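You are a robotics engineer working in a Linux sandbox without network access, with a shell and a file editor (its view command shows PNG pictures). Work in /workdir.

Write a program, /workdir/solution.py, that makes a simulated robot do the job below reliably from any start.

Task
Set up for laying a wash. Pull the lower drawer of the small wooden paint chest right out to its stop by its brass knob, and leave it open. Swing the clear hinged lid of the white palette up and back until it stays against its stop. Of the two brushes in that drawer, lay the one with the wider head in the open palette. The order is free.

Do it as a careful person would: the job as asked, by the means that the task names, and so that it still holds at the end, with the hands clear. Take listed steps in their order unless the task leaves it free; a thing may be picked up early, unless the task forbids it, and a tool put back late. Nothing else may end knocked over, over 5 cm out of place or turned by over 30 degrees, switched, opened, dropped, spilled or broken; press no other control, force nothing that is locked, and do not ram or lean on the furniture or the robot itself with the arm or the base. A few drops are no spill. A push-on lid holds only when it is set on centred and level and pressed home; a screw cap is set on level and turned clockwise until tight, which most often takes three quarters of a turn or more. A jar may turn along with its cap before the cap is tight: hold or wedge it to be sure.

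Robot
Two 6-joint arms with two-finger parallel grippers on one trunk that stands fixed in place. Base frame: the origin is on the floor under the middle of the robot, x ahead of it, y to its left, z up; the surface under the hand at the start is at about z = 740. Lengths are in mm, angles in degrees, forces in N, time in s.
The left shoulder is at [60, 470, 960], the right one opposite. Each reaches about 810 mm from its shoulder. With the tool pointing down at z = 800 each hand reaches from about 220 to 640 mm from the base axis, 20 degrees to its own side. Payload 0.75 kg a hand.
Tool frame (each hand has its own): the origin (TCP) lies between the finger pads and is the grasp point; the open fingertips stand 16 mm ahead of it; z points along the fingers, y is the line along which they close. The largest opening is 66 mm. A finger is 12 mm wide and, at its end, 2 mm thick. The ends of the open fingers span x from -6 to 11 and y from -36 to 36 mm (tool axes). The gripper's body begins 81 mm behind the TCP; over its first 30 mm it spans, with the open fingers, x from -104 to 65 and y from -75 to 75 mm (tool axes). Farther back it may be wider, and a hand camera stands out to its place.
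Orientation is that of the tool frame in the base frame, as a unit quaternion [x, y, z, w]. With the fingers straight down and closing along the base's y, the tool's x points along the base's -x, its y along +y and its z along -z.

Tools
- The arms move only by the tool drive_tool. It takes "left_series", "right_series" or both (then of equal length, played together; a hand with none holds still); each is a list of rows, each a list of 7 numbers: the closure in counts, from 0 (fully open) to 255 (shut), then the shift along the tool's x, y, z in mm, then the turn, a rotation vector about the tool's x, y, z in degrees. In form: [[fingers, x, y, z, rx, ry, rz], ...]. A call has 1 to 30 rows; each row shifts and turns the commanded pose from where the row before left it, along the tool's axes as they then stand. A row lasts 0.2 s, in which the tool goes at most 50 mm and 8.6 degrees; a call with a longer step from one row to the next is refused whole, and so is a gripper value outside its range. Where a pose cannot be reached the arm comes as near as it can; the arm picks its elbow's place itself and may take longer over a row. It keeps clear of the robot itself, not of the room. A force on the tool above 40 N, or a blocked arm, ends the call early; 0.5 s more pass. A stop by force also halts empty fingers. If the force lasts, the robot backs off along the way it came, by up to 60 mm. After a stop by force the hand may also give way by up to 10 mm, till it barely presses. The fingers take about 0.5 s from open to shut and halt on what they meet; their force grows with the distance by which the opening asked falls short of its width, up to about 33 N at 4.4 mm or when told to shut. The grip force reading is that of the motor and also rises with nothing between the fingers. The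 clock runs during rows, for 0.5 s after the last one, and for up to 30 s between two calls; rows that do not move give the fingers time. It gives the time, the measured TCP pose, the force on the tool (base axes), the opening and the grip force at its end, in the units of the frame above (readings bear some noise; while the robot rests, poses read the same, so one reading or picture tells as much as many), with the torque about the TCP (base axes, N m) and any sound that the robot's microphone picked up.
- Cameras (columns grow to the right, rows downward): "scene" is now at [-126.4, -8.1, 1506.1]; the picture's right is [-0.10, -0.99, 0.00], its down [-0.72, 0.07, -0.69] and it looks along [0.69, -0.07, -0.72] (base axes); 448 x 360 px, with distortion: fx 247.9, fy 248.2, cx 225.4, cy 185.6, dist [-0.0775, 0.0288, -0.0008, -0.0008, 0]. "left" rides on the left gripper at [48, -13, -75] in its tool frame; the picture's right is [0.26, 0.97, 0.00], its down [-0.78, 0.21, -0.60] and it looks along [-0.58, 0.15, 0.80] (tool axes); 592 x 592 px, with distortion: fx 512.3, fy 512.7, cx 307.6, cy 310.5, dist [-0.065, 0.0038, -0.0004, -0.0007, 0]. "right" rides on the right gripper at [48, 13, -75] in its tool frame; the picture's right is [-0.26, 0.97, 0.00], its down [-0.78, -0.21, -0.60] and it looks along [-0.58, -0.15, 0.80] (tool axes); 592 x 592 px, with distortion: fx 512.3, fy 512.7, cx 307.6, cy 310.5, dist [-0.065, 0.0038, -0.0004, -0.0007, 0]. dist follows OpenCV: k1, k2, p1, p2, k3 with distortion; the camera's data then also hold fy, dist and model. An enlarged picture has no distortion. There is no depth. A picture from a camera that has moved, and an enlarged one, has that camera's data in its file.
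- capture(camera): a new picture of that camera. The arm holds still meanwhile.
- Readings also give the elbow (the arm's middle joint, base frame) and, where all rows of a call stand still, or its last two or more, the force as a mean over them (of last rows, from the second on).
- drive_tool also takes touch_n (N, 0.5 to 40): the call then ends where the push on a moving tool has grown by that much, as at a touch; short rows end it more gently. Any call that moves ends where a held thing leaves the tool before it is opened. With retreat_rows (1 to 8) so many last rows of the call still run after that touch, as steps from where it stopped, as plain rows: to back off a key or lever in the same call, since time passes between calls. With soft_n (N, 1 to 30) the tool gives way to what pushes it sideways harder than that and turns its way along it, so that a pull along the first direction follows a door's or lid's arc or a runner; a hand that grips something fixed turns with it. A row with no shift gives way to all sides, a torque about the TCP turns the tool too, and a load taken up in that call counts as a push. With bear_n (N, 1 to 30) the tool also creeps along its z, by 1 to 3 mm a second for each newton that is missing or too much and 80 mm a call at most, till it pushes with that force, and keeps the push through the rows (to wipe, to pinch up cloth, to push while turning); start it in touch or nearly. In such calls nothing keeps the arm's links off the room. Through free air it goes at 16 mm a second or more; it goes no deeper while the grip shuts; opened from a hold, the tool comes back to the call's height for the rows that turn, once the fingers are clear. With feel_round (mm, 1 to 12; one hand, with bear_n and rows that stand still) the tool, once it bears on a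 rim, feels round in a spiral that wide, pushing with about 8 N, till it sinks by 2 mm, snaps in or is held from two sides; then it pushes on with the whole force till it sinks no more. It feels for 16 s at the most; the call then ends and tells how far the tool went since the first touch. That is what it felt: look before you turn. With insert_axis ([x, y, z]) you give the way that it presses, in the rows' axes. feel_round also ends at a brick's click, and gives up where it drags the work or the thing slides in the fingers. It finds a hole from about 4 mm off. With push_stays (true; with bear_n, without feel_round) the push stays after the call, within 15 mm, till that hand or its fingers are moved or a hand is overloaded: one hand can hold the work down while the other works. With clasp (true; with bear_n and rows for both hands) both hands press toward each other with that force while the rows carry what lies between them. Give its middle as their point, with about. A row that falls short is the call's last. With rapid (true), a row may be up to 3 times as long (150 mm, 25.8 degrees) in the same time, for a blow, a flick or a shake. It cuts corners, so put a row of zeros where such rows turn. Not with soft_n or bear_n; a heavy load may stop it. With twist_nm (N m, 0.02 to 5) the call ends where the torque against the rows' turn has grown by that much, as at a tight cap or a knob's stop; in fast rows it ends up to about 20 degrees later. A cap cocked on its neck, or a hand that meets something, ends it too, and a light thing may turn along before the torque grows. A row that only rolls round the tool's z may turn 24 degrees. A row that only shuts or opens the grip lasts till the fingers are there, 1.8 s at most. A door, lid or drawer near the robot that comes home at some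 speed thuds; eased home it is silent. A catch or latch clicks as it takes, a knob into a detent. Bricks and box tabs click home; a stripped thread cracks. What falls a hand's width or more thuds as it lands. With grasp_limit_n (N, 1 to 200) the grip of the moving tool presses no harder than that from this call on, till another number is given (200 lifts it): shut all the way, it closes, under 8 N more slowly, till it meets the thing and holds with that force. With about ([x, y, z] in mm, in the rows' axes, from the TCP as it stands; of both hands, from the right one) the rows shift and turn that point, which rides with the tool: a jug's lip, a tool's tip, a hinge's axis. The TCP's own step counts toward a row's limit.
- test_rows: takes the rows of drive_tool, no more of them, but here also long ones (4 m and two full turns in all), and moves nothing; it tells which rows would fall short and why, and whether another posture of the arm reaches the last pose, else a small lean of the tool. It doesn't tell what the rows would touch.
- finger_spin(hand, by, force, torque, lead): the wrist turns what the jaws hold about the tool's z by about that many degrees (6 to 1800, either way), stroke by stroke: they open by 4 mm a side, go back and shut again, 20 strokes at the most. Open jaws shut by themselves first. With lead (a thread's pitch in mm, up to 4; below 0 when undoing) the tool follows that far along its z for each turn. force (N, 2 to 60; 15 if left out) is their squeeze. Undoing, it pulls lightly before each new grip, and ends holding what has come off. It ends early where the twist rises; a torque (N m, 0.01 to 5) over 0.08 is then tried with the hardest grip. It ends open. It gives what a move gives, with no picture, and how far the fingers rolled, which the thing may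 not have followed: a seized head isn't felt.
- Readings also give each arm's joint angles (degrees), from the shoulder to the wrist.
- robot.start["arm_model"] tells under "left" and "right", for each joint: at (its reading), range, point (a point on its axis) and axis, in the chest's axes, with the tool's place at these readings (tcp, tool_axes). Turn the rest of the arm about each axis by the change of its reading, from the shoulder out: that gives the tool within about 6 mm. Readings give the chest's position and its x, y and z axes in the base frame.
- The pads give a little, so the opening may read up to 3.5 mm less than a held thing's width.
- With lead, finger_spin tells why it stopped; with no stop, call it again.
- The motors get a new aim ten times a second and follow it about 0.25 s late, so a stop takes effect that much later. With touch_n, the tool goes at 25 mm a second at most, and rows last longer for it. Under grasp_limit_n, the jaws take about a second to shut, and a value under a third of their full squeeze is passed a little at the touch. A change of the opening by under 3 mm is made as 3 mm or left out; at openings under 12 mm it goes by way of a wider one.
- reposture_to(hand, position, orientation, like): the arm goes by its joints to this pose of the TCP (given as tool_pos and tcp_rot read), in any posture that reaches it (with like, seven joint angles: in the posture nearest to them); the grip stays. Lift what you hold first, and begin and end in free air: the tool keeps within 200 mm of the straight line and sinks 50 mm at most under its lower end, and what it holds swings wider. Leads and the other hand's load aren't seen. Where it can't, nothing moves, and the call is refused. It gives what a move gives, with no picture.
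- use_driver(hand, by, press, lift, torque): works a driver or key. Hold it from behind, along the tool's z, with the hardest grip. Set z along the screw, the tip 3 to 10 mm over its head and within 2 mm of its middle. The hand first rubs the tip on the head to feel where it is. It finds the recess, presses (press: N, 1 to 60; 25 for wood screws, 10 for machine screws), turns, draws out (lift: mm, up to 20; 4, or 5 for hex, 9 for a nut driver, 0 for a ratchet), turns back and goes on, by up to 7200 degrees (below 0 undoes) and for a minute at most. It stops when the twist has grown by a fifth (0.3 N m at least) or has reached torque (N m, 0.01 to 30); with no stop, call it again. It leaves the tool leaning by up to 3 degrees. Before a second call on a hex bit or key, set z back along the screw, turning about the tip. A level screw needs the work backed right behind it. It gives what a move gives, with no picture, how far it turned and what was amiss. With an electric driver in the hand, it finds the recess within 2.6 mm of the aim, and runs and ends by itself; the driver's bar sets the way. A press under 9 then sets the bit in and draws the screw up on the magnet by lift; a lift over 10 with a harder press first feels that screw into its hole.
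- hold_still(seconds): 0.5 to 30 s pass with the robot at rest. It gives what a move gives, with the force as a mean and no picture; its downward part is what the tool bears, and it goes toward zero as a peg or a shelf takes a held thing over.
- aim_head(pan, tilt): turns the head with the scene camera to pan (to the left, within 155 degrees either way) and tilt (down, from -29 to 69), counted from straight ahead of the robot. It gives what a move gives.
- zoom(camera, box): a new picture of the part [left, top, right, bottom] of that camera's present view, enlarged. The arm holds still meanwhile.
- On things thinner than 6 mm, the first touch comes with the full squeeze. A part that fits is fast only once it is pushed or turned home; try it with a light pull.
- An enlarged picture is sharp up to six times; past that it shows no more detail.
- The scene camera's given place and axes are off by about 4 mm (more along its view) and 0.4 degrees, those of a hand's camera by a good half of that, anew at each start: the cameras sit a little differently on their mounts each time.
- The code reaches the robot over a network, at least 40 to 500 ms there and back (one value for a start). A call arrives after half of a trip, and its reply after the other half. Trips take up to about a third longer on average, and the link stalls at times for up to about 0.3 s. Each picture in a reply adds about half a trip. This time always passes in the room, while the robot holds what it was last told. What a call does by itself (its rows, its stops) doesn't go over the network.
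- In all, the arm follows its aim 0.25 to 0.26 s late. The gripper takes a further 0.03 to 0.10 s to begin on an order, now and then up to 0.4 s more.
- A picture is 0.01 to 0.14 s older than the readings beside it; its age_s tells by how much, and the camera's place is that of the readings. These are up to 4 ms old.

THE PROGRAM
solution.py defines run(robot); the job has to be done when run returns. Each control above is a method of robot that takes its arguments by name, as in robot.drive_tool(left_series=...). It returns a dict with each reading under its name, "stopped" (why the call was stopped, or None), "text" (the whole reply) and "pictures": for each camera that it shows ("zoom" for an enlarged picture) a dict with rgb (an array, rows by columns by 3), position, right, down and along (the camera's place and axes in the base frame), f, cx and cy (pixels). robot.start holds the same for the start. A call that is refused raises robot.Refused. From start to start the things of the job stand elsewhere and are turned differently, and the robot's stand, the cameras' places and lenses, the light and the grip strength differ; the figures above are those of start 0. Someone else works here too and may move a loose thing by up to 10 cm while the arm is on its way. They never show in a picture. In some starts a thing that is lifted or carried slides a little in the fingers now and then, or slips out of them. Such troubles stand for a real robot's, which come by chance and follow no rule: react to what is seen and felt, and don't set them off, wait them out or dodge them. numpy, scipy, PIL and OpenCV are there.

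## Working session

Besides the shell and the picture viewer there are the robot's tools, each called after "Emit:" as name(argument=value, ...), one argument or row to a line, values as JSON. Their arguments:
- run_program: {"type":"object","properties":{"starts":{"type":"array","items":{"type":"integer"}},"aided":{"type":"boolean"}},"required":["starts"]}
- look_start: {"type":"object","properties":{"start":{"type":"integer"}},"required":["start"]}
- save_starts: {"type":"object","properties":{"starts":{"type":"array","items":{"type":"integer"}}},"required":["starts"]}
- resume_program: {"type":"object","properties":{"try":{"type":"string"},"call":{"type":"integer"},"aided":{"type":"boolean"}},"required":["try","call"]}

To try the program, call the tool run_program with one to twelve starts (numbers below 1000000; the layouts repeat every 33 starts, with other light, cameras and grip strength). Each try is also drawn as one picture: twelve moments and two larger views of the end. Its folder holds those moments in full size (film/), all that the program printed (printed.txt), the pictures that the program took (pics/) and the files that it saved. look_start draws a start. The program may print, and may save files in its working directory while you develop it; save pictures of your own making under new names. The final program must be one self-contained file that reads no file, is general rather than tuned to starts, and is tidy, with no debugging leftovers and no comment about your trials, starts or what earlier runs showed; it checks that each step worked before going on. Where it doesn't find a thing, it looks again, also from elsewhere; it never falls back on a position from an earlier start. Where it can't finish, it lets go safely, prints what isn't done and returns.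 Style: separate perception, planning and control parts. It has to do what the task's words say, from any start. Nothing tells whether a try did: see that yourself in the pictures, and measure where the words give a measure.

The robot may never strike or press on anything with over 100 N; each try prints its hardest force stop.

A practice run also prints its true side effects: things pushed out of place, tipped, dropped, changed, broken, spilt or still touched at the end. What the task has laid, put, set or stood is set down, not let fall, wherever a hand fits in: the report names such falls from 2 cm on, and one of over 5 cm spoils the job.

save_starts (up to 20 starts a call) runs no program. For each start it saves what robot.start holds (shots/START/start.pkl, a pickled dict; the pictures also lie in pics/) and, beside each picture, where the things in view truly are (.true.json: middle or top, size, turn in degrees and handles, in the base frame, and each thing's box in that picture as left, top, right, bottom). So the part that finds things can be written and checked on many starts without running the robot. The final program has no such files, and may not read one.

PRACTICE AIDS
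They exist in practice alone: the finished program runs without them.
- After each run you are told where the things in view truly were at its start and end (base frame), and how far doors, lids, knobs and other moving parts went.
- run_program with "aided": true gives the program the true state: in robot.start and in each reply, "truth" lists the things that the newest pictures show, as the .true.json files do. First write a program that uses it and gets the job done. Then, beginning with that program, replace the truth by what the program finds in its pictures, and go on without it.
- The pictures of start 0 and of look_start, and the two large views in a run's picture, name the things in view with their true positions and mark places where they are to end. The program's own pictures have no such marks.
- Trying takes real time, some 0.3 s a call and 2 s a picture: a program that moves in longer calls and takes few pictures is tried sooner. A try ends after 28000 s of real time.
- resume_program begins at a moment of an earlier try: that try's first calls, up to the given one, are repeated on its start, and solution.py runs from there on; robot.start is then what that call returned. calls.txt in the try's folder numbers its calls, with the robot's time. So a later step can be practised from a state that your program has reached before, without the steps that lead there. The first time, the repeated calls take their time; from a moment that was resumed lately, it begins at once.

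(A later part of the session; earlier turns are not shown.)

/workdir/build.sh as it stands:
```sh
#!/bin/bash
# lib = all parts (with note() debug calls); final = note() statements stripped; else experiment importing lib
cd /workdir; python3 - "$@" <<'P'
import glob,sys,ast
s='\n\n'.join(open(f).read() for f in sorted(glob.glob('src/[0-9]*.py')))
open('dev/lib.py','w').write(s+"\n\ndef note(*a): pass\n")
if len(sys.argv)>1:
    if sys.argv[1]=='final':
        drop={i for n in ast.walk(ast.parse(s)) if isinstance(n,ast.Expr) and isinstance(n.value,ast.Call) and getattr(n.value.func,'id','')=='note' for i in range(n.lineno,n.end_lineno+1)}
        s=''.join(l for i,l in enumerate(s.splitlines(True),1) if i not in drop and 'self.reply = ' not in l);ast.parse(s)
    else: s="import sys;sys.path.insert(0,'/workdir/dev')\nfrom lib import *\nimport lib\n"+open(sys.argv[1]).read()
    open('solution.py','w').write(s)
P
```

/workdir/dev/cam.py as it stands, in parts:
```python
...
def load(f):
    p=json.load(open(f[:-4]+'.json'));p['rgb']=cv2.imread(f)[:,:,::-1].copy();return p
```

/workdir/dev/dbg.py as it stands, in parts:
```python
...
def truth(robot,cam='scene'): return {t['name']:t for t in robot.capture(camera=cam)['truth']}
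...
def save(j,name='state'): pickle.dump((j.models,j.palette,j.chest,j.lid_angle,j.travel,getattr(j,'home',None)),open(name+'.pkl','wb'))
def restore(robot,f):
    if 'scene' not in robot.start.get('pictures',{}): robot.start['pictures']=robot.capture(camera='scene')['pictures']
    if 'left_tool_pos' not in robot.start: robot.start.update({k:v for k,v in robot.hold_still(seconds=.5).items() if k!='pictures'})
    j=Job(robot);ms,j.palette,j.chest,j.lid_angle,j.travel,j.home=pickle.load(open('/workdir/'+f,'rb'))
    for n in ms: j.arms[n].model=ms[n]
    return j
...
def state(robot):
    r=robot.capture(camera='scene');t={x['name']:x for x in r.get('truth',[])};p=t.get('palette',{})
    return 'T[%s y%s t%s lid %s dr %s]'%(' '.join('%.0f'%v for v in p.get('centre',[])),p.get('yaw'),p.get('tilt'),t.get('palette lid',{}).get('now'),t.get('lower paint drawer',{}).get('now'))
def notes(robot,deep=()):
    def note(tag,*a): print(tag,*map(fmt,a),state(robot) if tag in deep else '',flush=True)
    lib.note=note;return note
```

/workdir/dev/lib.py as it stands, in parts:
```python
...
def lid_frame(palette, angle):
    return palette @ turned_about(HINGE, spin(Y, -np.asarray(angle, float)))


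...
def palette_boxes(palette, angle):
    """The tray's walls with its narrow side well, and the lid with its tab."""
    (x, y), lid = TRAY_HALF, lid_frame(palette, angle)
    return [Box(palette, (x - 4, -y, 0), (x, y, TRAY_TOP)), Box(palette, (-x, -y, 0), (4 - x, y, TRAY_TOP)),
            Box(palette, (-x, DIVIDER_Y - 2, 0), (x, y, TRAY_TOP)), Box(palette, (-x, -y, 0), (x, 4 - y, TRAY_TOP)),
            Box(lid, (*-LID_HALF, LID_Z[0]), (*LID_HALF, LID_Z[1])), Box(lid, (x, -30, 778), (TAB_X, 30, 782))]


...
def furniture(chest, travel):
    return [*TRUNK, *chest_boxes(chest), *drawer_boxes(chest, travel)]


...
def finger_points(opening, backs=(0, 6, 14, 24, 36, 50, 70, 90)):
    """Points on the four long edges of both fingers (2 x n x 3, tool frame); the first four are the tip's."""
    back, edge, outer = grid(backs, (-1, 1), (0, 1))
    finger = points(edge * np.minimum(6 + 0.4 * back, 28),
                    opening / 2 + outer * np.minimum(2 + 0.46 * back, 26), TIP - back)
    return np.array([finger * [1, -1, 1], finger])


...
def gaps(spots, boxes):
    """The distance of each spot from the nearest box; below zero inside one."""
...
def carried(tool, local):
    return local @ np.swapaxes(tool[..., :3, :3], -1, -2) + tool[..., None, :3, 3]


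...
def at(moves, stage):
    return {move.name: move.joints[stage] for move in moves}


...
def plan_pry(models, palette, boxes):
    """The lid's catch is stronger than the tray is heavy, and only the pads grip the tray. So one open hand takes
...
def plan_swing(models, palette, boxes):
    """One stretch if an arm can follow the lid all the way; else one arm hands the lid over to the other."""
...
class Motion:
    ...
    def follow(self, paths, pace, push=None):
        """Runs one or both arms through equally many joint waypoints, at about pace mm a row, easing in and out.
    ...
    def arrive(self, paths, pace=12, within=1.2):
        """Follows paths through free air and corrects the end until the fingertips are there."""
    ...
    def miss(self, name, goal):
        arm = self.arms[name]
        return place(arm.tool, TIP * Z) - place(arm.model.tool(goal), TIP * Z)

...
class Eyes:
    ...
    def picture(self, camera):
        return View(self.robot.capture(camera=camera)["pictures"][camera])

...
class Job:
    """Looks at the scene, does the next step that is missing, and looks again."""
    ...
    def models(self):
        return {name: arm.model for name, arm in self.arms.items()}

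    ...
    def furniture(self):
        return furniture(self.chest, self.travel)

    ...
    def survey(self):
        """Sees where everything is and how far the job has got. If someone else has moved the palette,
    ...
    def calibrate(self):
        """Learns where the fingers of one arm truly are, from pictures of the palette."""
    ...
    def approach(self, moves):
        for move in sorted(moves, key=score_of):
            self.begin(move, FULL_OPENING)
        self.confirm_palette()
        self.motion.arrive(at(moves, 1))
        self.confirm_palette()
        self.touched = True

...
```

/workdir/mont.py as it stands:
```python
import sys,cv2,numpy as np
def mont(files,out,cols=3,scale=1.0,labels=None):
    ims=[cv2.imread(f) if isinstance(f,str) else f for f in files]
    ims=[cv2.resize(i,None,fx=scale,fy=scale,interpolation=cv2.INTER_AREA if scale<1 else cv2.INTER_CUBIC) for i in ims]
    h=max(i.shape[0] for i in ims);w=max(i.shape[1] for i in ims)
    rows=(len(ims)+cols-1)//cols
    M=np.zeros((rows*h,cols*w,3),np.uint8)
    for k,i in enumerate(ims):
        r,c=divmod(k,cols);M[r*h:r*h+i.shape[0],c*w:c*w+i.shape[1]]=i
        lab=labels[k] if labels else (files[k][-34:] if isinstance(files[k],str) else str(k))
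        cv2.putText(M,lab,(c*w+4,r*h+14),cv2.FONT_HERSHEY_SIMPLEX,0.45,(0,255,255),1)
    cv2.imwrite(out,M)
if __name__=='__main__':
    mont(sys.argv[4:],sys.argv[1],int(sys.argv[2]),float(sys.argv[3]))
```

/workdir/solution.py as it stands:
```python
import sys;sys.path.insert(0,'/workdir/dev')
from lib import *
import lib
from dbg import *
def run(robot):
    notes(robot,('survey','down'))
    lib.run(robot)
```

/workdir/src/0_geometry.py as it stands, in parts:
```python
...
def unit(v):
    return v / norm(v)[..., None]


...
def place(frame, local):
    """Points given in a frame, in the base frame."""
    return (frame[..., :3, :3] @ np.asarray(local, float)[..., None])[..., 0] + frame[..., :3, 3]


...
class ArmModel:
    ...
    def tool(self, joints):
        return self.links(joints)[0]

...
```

View /workdir/v/a.png

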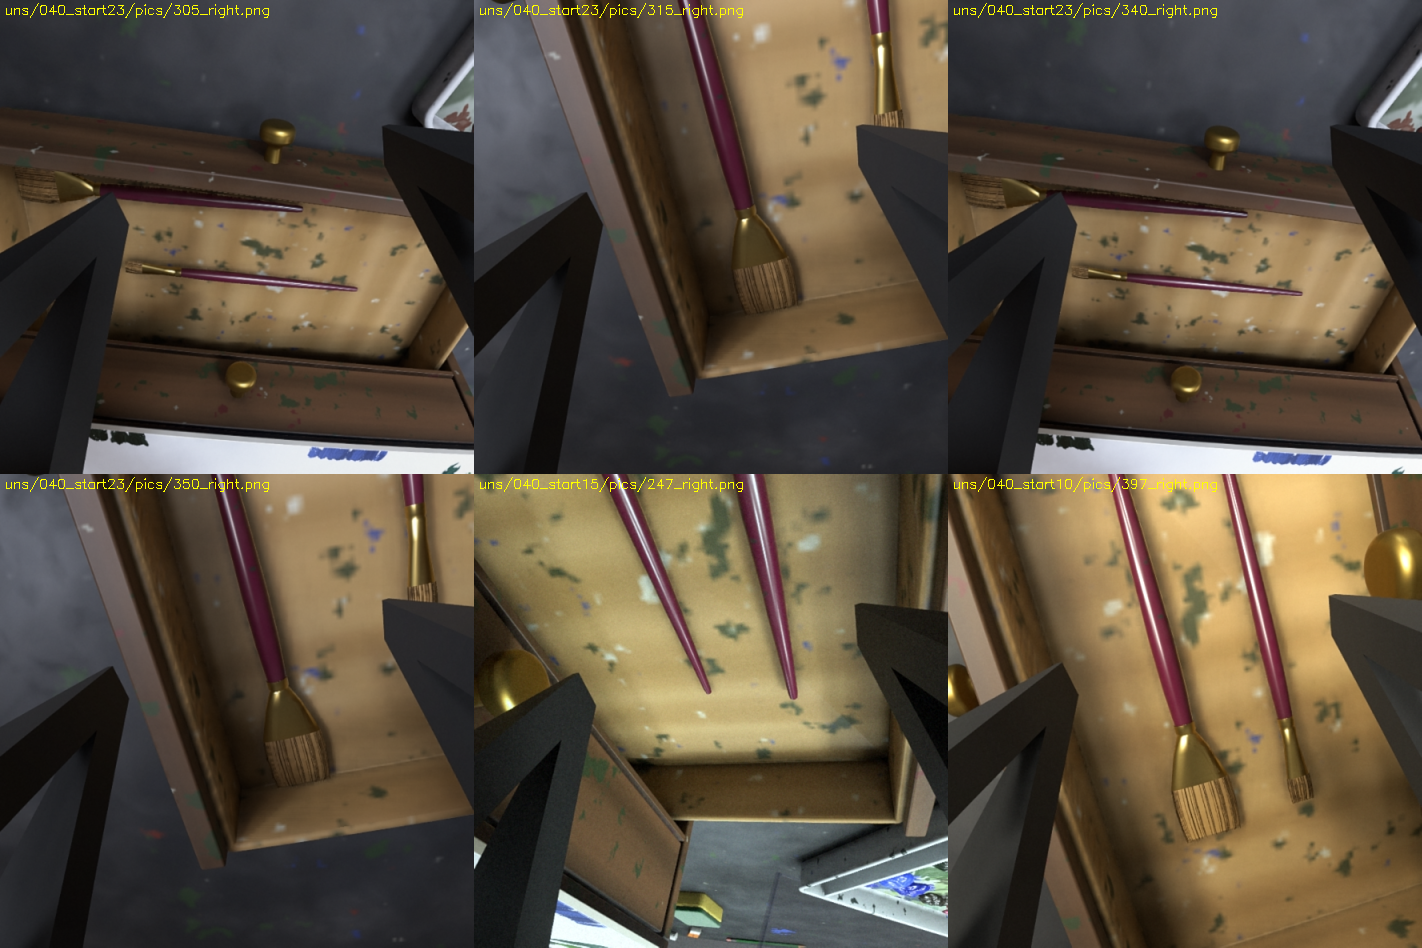

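```bash
cd /workdir && cat > dev/e_t.py <<'E'
from dbg import *
def run(robot):
    note=notes(robot,('s','survey'))
    if 'scene' not in robot.start.get('pictures',{}): robot.start['pictures']=robot.capture(camera='scene')['pictures']
    if 'left_tool_pos' not in robot.start: robot.start.update({k:v for k,v in robot.hold_still(seconds=.5).items() if k!='pictures'})
    j=Job(robot);j.survey();j.calibrate();j.calibrate();j.survey();save(j);m=j.motion
    if j.chest[0,3]>700:
        mv=plan_pry(j.models,j.palette,j.furniture());j.approach(mv)
        note('q',[x.joints[2] for x in mv])
        f,r=(j.models[x.name].tool(x.joints[2]) for x in mv);d=unit((r-f)[:3,3]*[1,1,0]);note('d',d)
        for N in (2,6,10,13,16):
            m.follow(at(mv,2),4,{mv[0].name:N*(d-.12*Z),mv[1].name:-N*d})
            note('s',N,[[m.reply[x.name+'_contact_force'],m.miss(x.name,x.joints[2]),j.arms[x.name].sense[:3].astype(int)] for x in mv])
        return
    mv=plan_swing(j.models,j.palette,j.furniture())[:1];a=j.arms[mv[0].name]
    j.approach(mv);m.arrive(at(mv,2),6)
    for i in range(3,12):
        m.follow(at(mv,i),8)
        ang=truth(robot)['palette lid']['now'];T=np.linalg.inv(lid_frame(j.palette,ang))@a.tool
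        note('s',i,place(T,[0,-33,16]).round(),place(T,[0,33,16]).round())
E
./build.sh dev/e_t.py; grep -n -E "capture|zoom" runs/040_start23/calls.txt | sed -n 40,90p | cut -d: -f1 | tr '\n' ' '
```

```text
83 84 85 86 87 88 93 96 108 109 110 111 112 113 114 115 123 125 140 141 142 143 144 145 146 147 152 157 169 170 171 172 173 174 175 176 177 183 188 195 205 206 207 208 209 210 211 212 222 223 230 
```

Emit:
run_program(
  starts=[10],
  aided=true,
)

```text
start 10: the program crashed; ended at 295 s after 90 calls; force stops 1, the hardest at 40 N; side effects: palette lid is still touched; lower drawer was not taken as far as it goes; picture: runs/041_start10/film.png
truly, at the start (base frame, mm): lower paint drawer middle [835.0, -240.0, 769.0], slid to 0.0 (shut 0.0, open 155.0); palette lid middle [451.0, -10.0, 784.0], turned to -0.0 degrees (shut 0.0, open 109.0); palette middle [450.0, -7.0, 756.0], turned -70.0 degrees
truly, at the end (base frame, mm): lower paint drawer middle [835.0, -240.0, 769.0], slid to 0.0 (shut 0.0, open 155.0); palette lid middle [455.0, -15.0, 784.0], turned to -0.0 degrees (shut 0.0, open 109.0); palette middle [454.0, -12.0, 756.0], turned -71.0 degrees; sponge middle [830.0, 370.0, 756.0]; paint rag middle [1007.0, 183.0, 742.0], its own corners [[1102.0, 305.0, 741.0], [886.0, 273.0, 741.0], [916.0, 61.0, 741.0], [1125.0, 87.0, 741.0]], 99% lying open
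truly, parts that move: lower paint drawer slides from 0 (shut) to 155 (open) mm: 0 at the start, 0 to 0 on the way, 0 at the end; palette lid turns from 0 (shut) to 109 (open) degrees: -0 at the start, -0 to -0 on the way, -0 at the end; upper paint drawer slides from 0 (shut) to 155 (open) mm: 0 at the start, 0 to 0 on the way, 0 at the end
survey <457 -2 y-69.6> <734 -247 y4.5> 1.00 2.0 T[450 -7 756 y-70.0 t0 lid -0.0 dr 0.0]
cal 0.92 
cal 0.92 
survey <457 -2 y-69.7> <733 -246 y4.5> 1.0 1.0 T[450 -7 756 y-70.0 t0 lid -0.0 dr 0.0]
Traceback (most recent call last):
  File "solution.py", line 11, in run
    mv=plan_pry(j.models,j.palette,j.furniture());j.approach(mv)
                                                  ~~~~~~~~~~^^^^
  File "/workdir/dev/lib.py", line 1363, in approach
    self.motion.arrive(at(moves, 1))
    ~~~~~~~~~~~~~~~~~~^^^^^^^^^^^^^^
  File "/workdir/dev/lib.py", line 1137, in arrive
    self.follow(paths, pace)
    ~~~~~~~~~~~^^^^^^^^^^^^^
  File "/workdir/dev/lib.py", line 1127, in follow
    self._send(steps)
    ~~~~~~~~~~^^^^^^^
  File "/workdir/dev/lib.py", line 1107, in _send
    raise (Slip if "left the tool" in reply["stopped"] else Trouble)(reply["stopped"])
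lib.Trouble: stopped in row 6 (left hand): the force on the tool passed its limit at 40 N (the readings are from after the stop); the commanded pose is now the measured one
```

```bash
cd /workdir && cat > dev/t_x.py <<'E'
from dbg import *
ms,p,c,*_=pickle.load(open('/workdir/runs/041_start10/state.pkl','rb'))
mv=plan_pry(ms,p,furniture(c,0));m=ms['left'];J=mv[1].joints
print(J[:3]);T=np.linalg.inv(p)@m.tool(J)
print(T[1]*100)
for i in range(3): print(gaps(carried(m.tool(J[i]),np.vstack(finger_points(66,range(0,60,2)))),palette_boxes(p,0)).reshape(2,-1).min(1))
E
cd dev; python3 t_x.py; tail -5 ../runs/041_start10/calls.txt; cd ..; python3 mont.py v/a.png 2 1.3 $(ls runs/041_start10/pics/*zoom.png | tail -1) $(ls runs/041_start10/film/*.png | tail -3); ls runs/041_start10/film | tail -4
```

```text
[[26.1 43.4 68.9 27.1 49.3 73.8]
 [26.1 50.3 70.3 30.5 41.9 68.8]
 [27.6 50.4 70.  30.  41.5 70.6]]
[[    59.     -67.2     44.7 -10185.5]
 [   -73.9    -67.2     -3.7  15694.2]
 [    32.5    -30.9    -89.4  77075.2]
 [     0.       0.       0.     100. ]]
[52.5 28.4]
[8.2 6.4]
[-0.9 -2.2]
86 281.6 s drive_tool
87 287.6 s drive_tool
88 287.9 s zoom
89 293.3 s drive_tool
90 295.3 s drive_tool
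08_182s.png
09_223s.png
10_263s.png
11_295s.png
```

Emit:
resume_program(
  try="runs/040_start23",
  call=177,
  aided=true,
)

```text
start 23: the program ran to its end; ended at 766 s after 121 calls; force stops 0; side effects: lower drawer was not taken as far as it goes; picture: runs/042_start23/film.png
truly, at the start (base frame, mm): lower paint drawer middle [735.0, -240.0, 769.0], slid to 0.0 (shut 0.0, open 155.0); palette lid middle [417.0, -8.0, 784.0], turned to -0.0 degrees (shut 0.0, open 109.0); palette middle [414.0, -7.0, 756.0], turned -11.0 degrees; test board middle [755.0, -237.0, 890.0], turned -175.0 degrees; upper paint drawer middle [735.0, -240.0, 835.0], slid to 0.0 (shut 0.0, open 155.0)
truly, at the end (base frame, mm): lower paint drawer middle [735.0, -240.0, 769.0], slid to 0.0 (shut 0.0, open 155.0); palette lid middle [239.0, 27.0, 853.0], turned to 109.0 degrees (shut 0.0, open 109.0); palette middle [416.0, -5.0, 756.0], turned -10.0 degrees
truly, parts that move: lower paint drawer slides from 0 (shut) to 155 (open) mm: 0 at the start, 0 to 0 on the way, 0 at the end; palette lid turns from 0 (shut) to 109 (open) degrees: -0 at the start, -0 to 109 on the way, 109 at the end; upper paint drawer slides from 0 (shut) to 155 (open) mm: 0 at the start, 0 to 0 on the way, 0 at the end; easel frame turns from 0 (shut) to 7 (open) degrees: 0 at the start, 0 to 0 on the way, 0 at the end
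survey <423 23 y-12.0> <626 -236 y4.2> 1.0 1.0 T[422 8 756 y-12.0 t0 lid 2.6 dr 0.0]
cal 0.90 
cal 0.94 
survey <423 23 y-12.0> <626 -236 y4.2> 1.0 1.0 T[422 8 756 y-12.0 t0 lid 2.6 dr 0.0]
s 3 [88.0 134.0 830.0] [81.0 154.0 767.0] T[422 8 756 y-12.0 t0 lid 6.0 dr 0.0]
s 4 [82.0 135.0 835.0] [80.0 146.0 770.0] T[422 8 756 y-12.0 t0 lid 21.7 dr 0.0]
s 5 [81.0 136.0 836.0] [81.0 147.0 771.0] T[422 8 756 y-12.0 t0 lid 35.2 dr 0.0]
s 6 [79.0 136.0 836.0] [79.0 147.0 771.0] T[422 8 756 y-12.0 t0 lid 49.9 dr 0.0]
s 7 [78.0 131.0 836.0] [82.0 142.0 771.0] T[422 7 756 y-12.0 t0 lid 61.7 dr 0.0]
s 8 [69.0 117.0 842.0] [79.0 128.0 777.0] T[417 -4 756 y-10.0 t0 lid 70.1 dr 0.0]
s 9 [84.0 117.0 794.0] [78.0 128.0 729.0] T[416 -5 756 y-10.0 t0 lid 99.2 dr 0.0]
s 10 [83.0 117.0 810.0] [83.0 128.0 745.0] T[416 -5 756 y-10.0 t0 lid 109.0 dr 0.0]
s 11 [79.0 187.0 824.0] [79.0 199.0 759.0] T[416 -5 756 y-10.0 t0 lid 109.0 dr 0.0]
```

View /workdir/v/a.png

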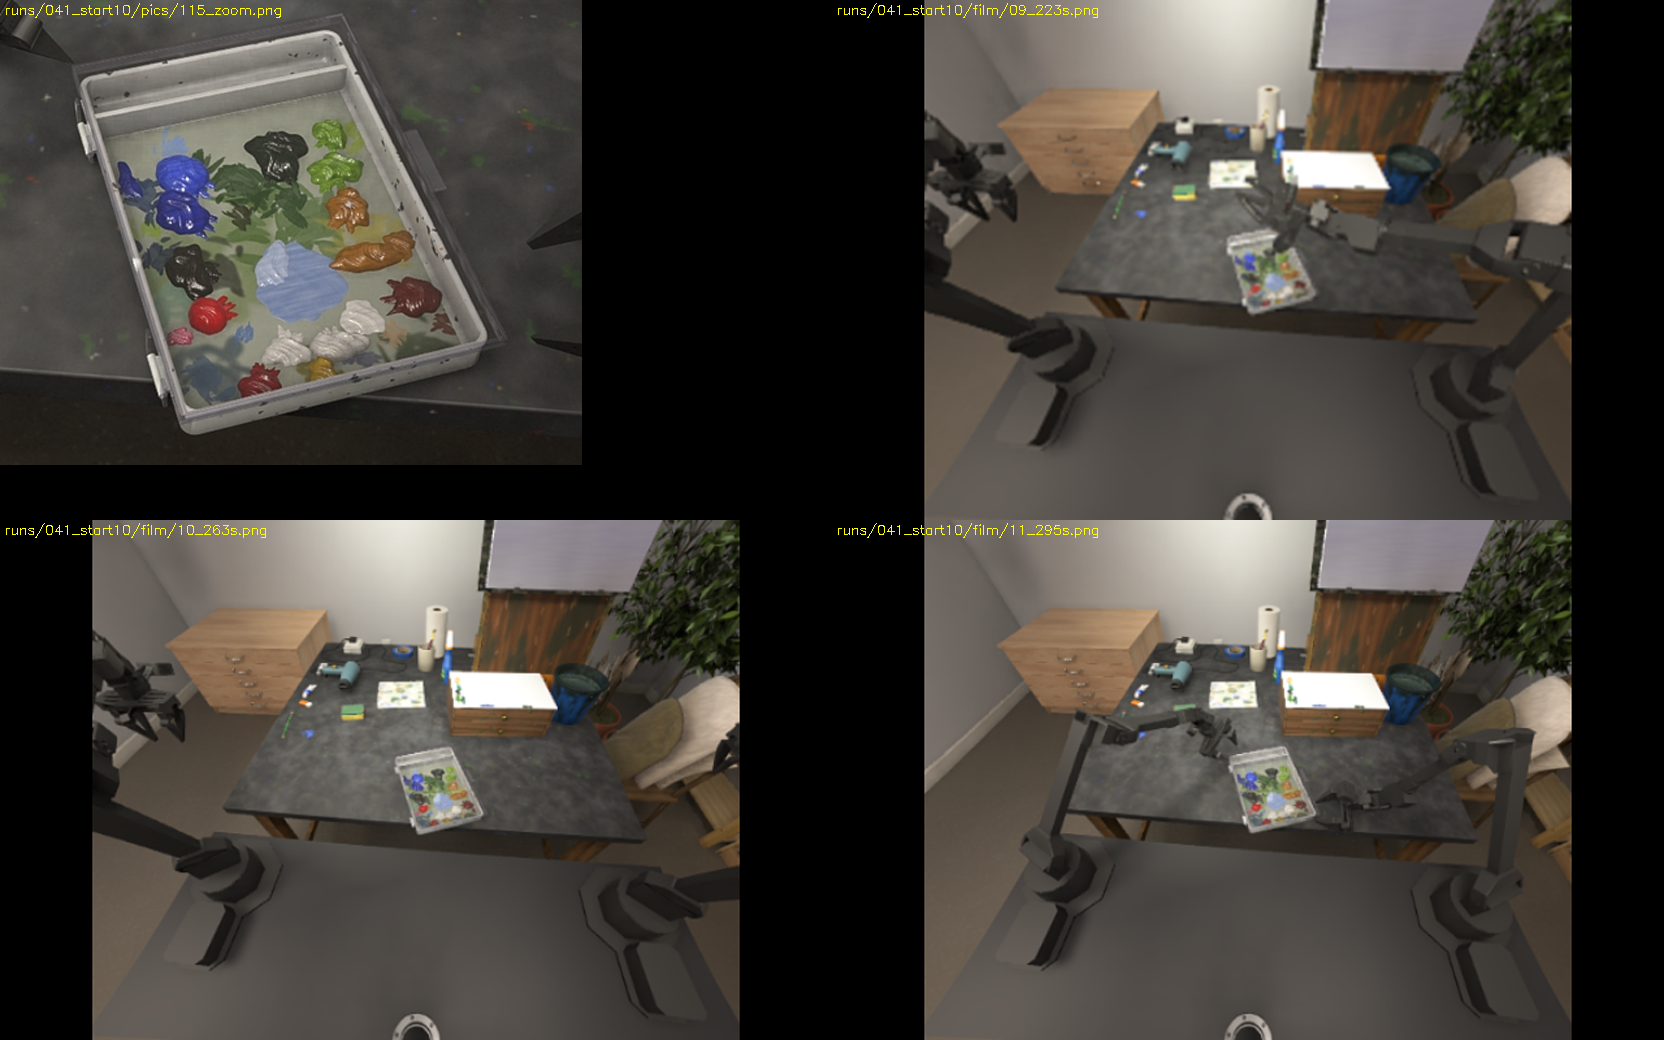

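```bash
cd /workdir; cat > dev/e_t.py <<'E'
from dbg import *
def run(robot):
    note=notes(robot,('s','survey'))
    j=restore(robot,'runs/041_start10/state.pkl');m=j.motion;a=j.arms['left']
    mv=plan_pry(j.models,j.palette,j.furniture());J=mv[1].joints
    for t in (0,.4,.7,.85,1,1):
        q=J[0]*(1-t)+J[1]*t
        try: m.follow({'left':q},12)
        except Trouble as e: print(e)
        note('s',t,m.miss('left',q),a.joints-q,m.reply['left_contact_force'],m.reply['left_torque'])
        if t>.8: j.eyes.picture('left')
    print(m.reply['text'][:600])
E
./build.sh dev/e_t.py
```

```text
(no output)
```

Emit:
resume_program(
  try="runs/041_start10",
  call=88,
  aided=true,
)

```text
start 10: the program ran to its end; ended at 310 s after 16 calls; force stops 1, the hardest at 40 N; side effects: palette lid is still touched; lower drawer was not taken as far as it goes; picture: runs/043_start10/film.png
truly, at the start (base frame, mm): lower paint drawer middle [835.0, -240.0, 769.0], slid to 0.0 (shut 0.0, open 155.0); palette lid middle [451.0, -10.0, 784.0], turned to -0.0 degrees (shut 0.0, open 109.0); palette middle [450.0, -7.0, 756.0], turned -70.0 degrees
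truly, at the end (base frame, mm): lower paint drawer middle [835.0, -240.0, 769.0], slid to 0.0 (shut 0.0, open 155.0); palette lid middle [456.0, -14.0, 784.0], turned to -0.0 degrees (shut 0.0, open 109.0); palette middle [455.0, -11.0, 756.0], turned -71.0 degrees; sponge middle [830.0, 370.0, 756.0]; paint rag middle [1007.0, 183.0, 742.0], its own corners [[1102.0, 305.0, 741.0], [886.0, 273.0, 741.0], [916.0, 61.0, 741.0], [1125.0, 87.0, 741.0]], 99% lying open
truly, parts that move: lower paint drawer slides from 0 (shut) to 155 (open) mm: 0 at the start, 0 to 0 on the way, 0 at the end; palette lid turns from 0 (shut) to 109 (open) degrees: -0 at the start, -0 to -0 on the way, -0 at the end; upper paint drawer slides from 0 (shut) to 155 (open) mm: 0 at the start, 0 to 0 on the way, 0 at the end; bucket handle turns from -36 (shut) to 100 (open) degrees: -36 at the start, -36 to -36 on the way, -36 at the end
s 0 [-0.93 -0.07 -0.49] [0.04 0.11 -0.19 -0.12 0.41 0.16] [-6.2 3.4 -1.5] [-0.09 0.02 0.03] T[450 -7 756 y-70.0 t0 lid -0.0 dr 0.0]
s 0.40 [-0.73 -0.90 0.68] [0.05 -0.05 -0.01 0.19 0.13 -0.24] [-16.8 7.1 0.20] [-0.16 -0.33 0.23] T[450 -7 756 y-70.0 t0 lid -0.0 dr 0.0]
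s 0.70 [4.1 -2.7 13.5] [-0.10 -1.0 -0.47 0.47 0.37 0.53] [-14.6 7.1 7.6] [-0.07 0.07 0.08] T[452 -8 756 y-70.0 t0 lid -0.0 dr 0.0]
s 0.85 [7.6 -5.5 24.0] [-0.05 -2.1 -0.16 0.99 -0.34 0.08] [-6.5 4.6 24.3] [-0.04 1.1 -0.27] T[454 -10 756 y-71.0 t0 lid -0.0 dr 0.0]
stopped in row 5 (left hand): the force on the tool passed its limit at 40 N (the readings are from after the stop); the commanded pose is now the measured one
s 1 [9.1 -6.6 35.6] [-0.03 -3.1 -0.48 0.55 0.60 0.95] [7.0 -2.3 3.3] [0.20 0.52 -0.29] T[454 -10 756 y-71.0 t0 lid -0.0 dr 0.0]
s 1 [9.9 -7.1 35.5] [0.05 -3.2 -0.32 0.55 0.07 0.87] [-10.9 6.5 15.5] [-0.07 0.59 0.02] T[455 -11 756 y-71.0 t0 lid -0.0 dr 0.0]
clock: 308.4
left_tool_pos: [575.1, 140.8, 814.4]
left_tcp_rot: [-0.503, 0.82, -0.272, -0.04]
left_contact_force: [-10.9, 6.5, 15.5]
left_torque: [-0.07, 0.59, 0.02]
left_gripper_width: 66.0
left_grasp_force: 0.0
left_joint angles: [26.1, 47.1, 0.0, 69.9, 31.1, 42.0, 69.5]
left_elbow: [294.1, 355.2, 1120.0]
right_tool_pos: [351.3, -192.3, 836.9]
right_tcp_rot: [0.656, -0.6, -0.261, -0.376]
right_contact_force: [0.6, 0.3, 1.5]
right_torque: [-0.14, -0.01, 0.06]
right_gripper_width: 66.0
right_grasp_force: 0.1
right_joint angles: [23.4, 20.2, 0.0, 133.2, -80.7, -45.0, 20.2]
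right_elbow: [206.1,
```

```bash
cd /workdir; wc -l src/*; cat build.sh
```

```text
  202 src/0_geometry.py
  313 src/1_perception.py
  509 src/2_planning.py
  149 src/3_control.py
  389 src/4_job.py
 1562 total
#!/bin/bash
# lib = all parts (with note() debug calls); final = note() statements stripped; else experiment importing lib
cd /workdir; python3 - "$@" <<'P'
import glob,sys,ast
s='\n\n'.join(open(f).read() for f in sorted(glob.glob('src/[0-9]*.py')))
open('dev/lib.py','w').write(s+"\n\ndef note(*a): pass\n")
if len(sys.argv)>1:
    if sys.argv[1]=='final':
        drop={i for n in ast.walk(ast.parse(s)) if isinstance(n,ast.Expr) and isinstance(n.value,ast.Call) and getattr(n.value.func,'id','')=='note' for i in range(n.lineno,n.end_lineno+1)}
        s=''.join(l for i,l in enumerate(s.splitlines(True),1) if i not in drop and 'self.reply = ' not in l);ast.parse(s)
    else: s="import sys;sys.path.insert(0,'/workdir/dev')\nfrom lib import *\nimport lib\n"+open(sys.argv[1]).read()
    open('solution.py','w').write(s)
P
```

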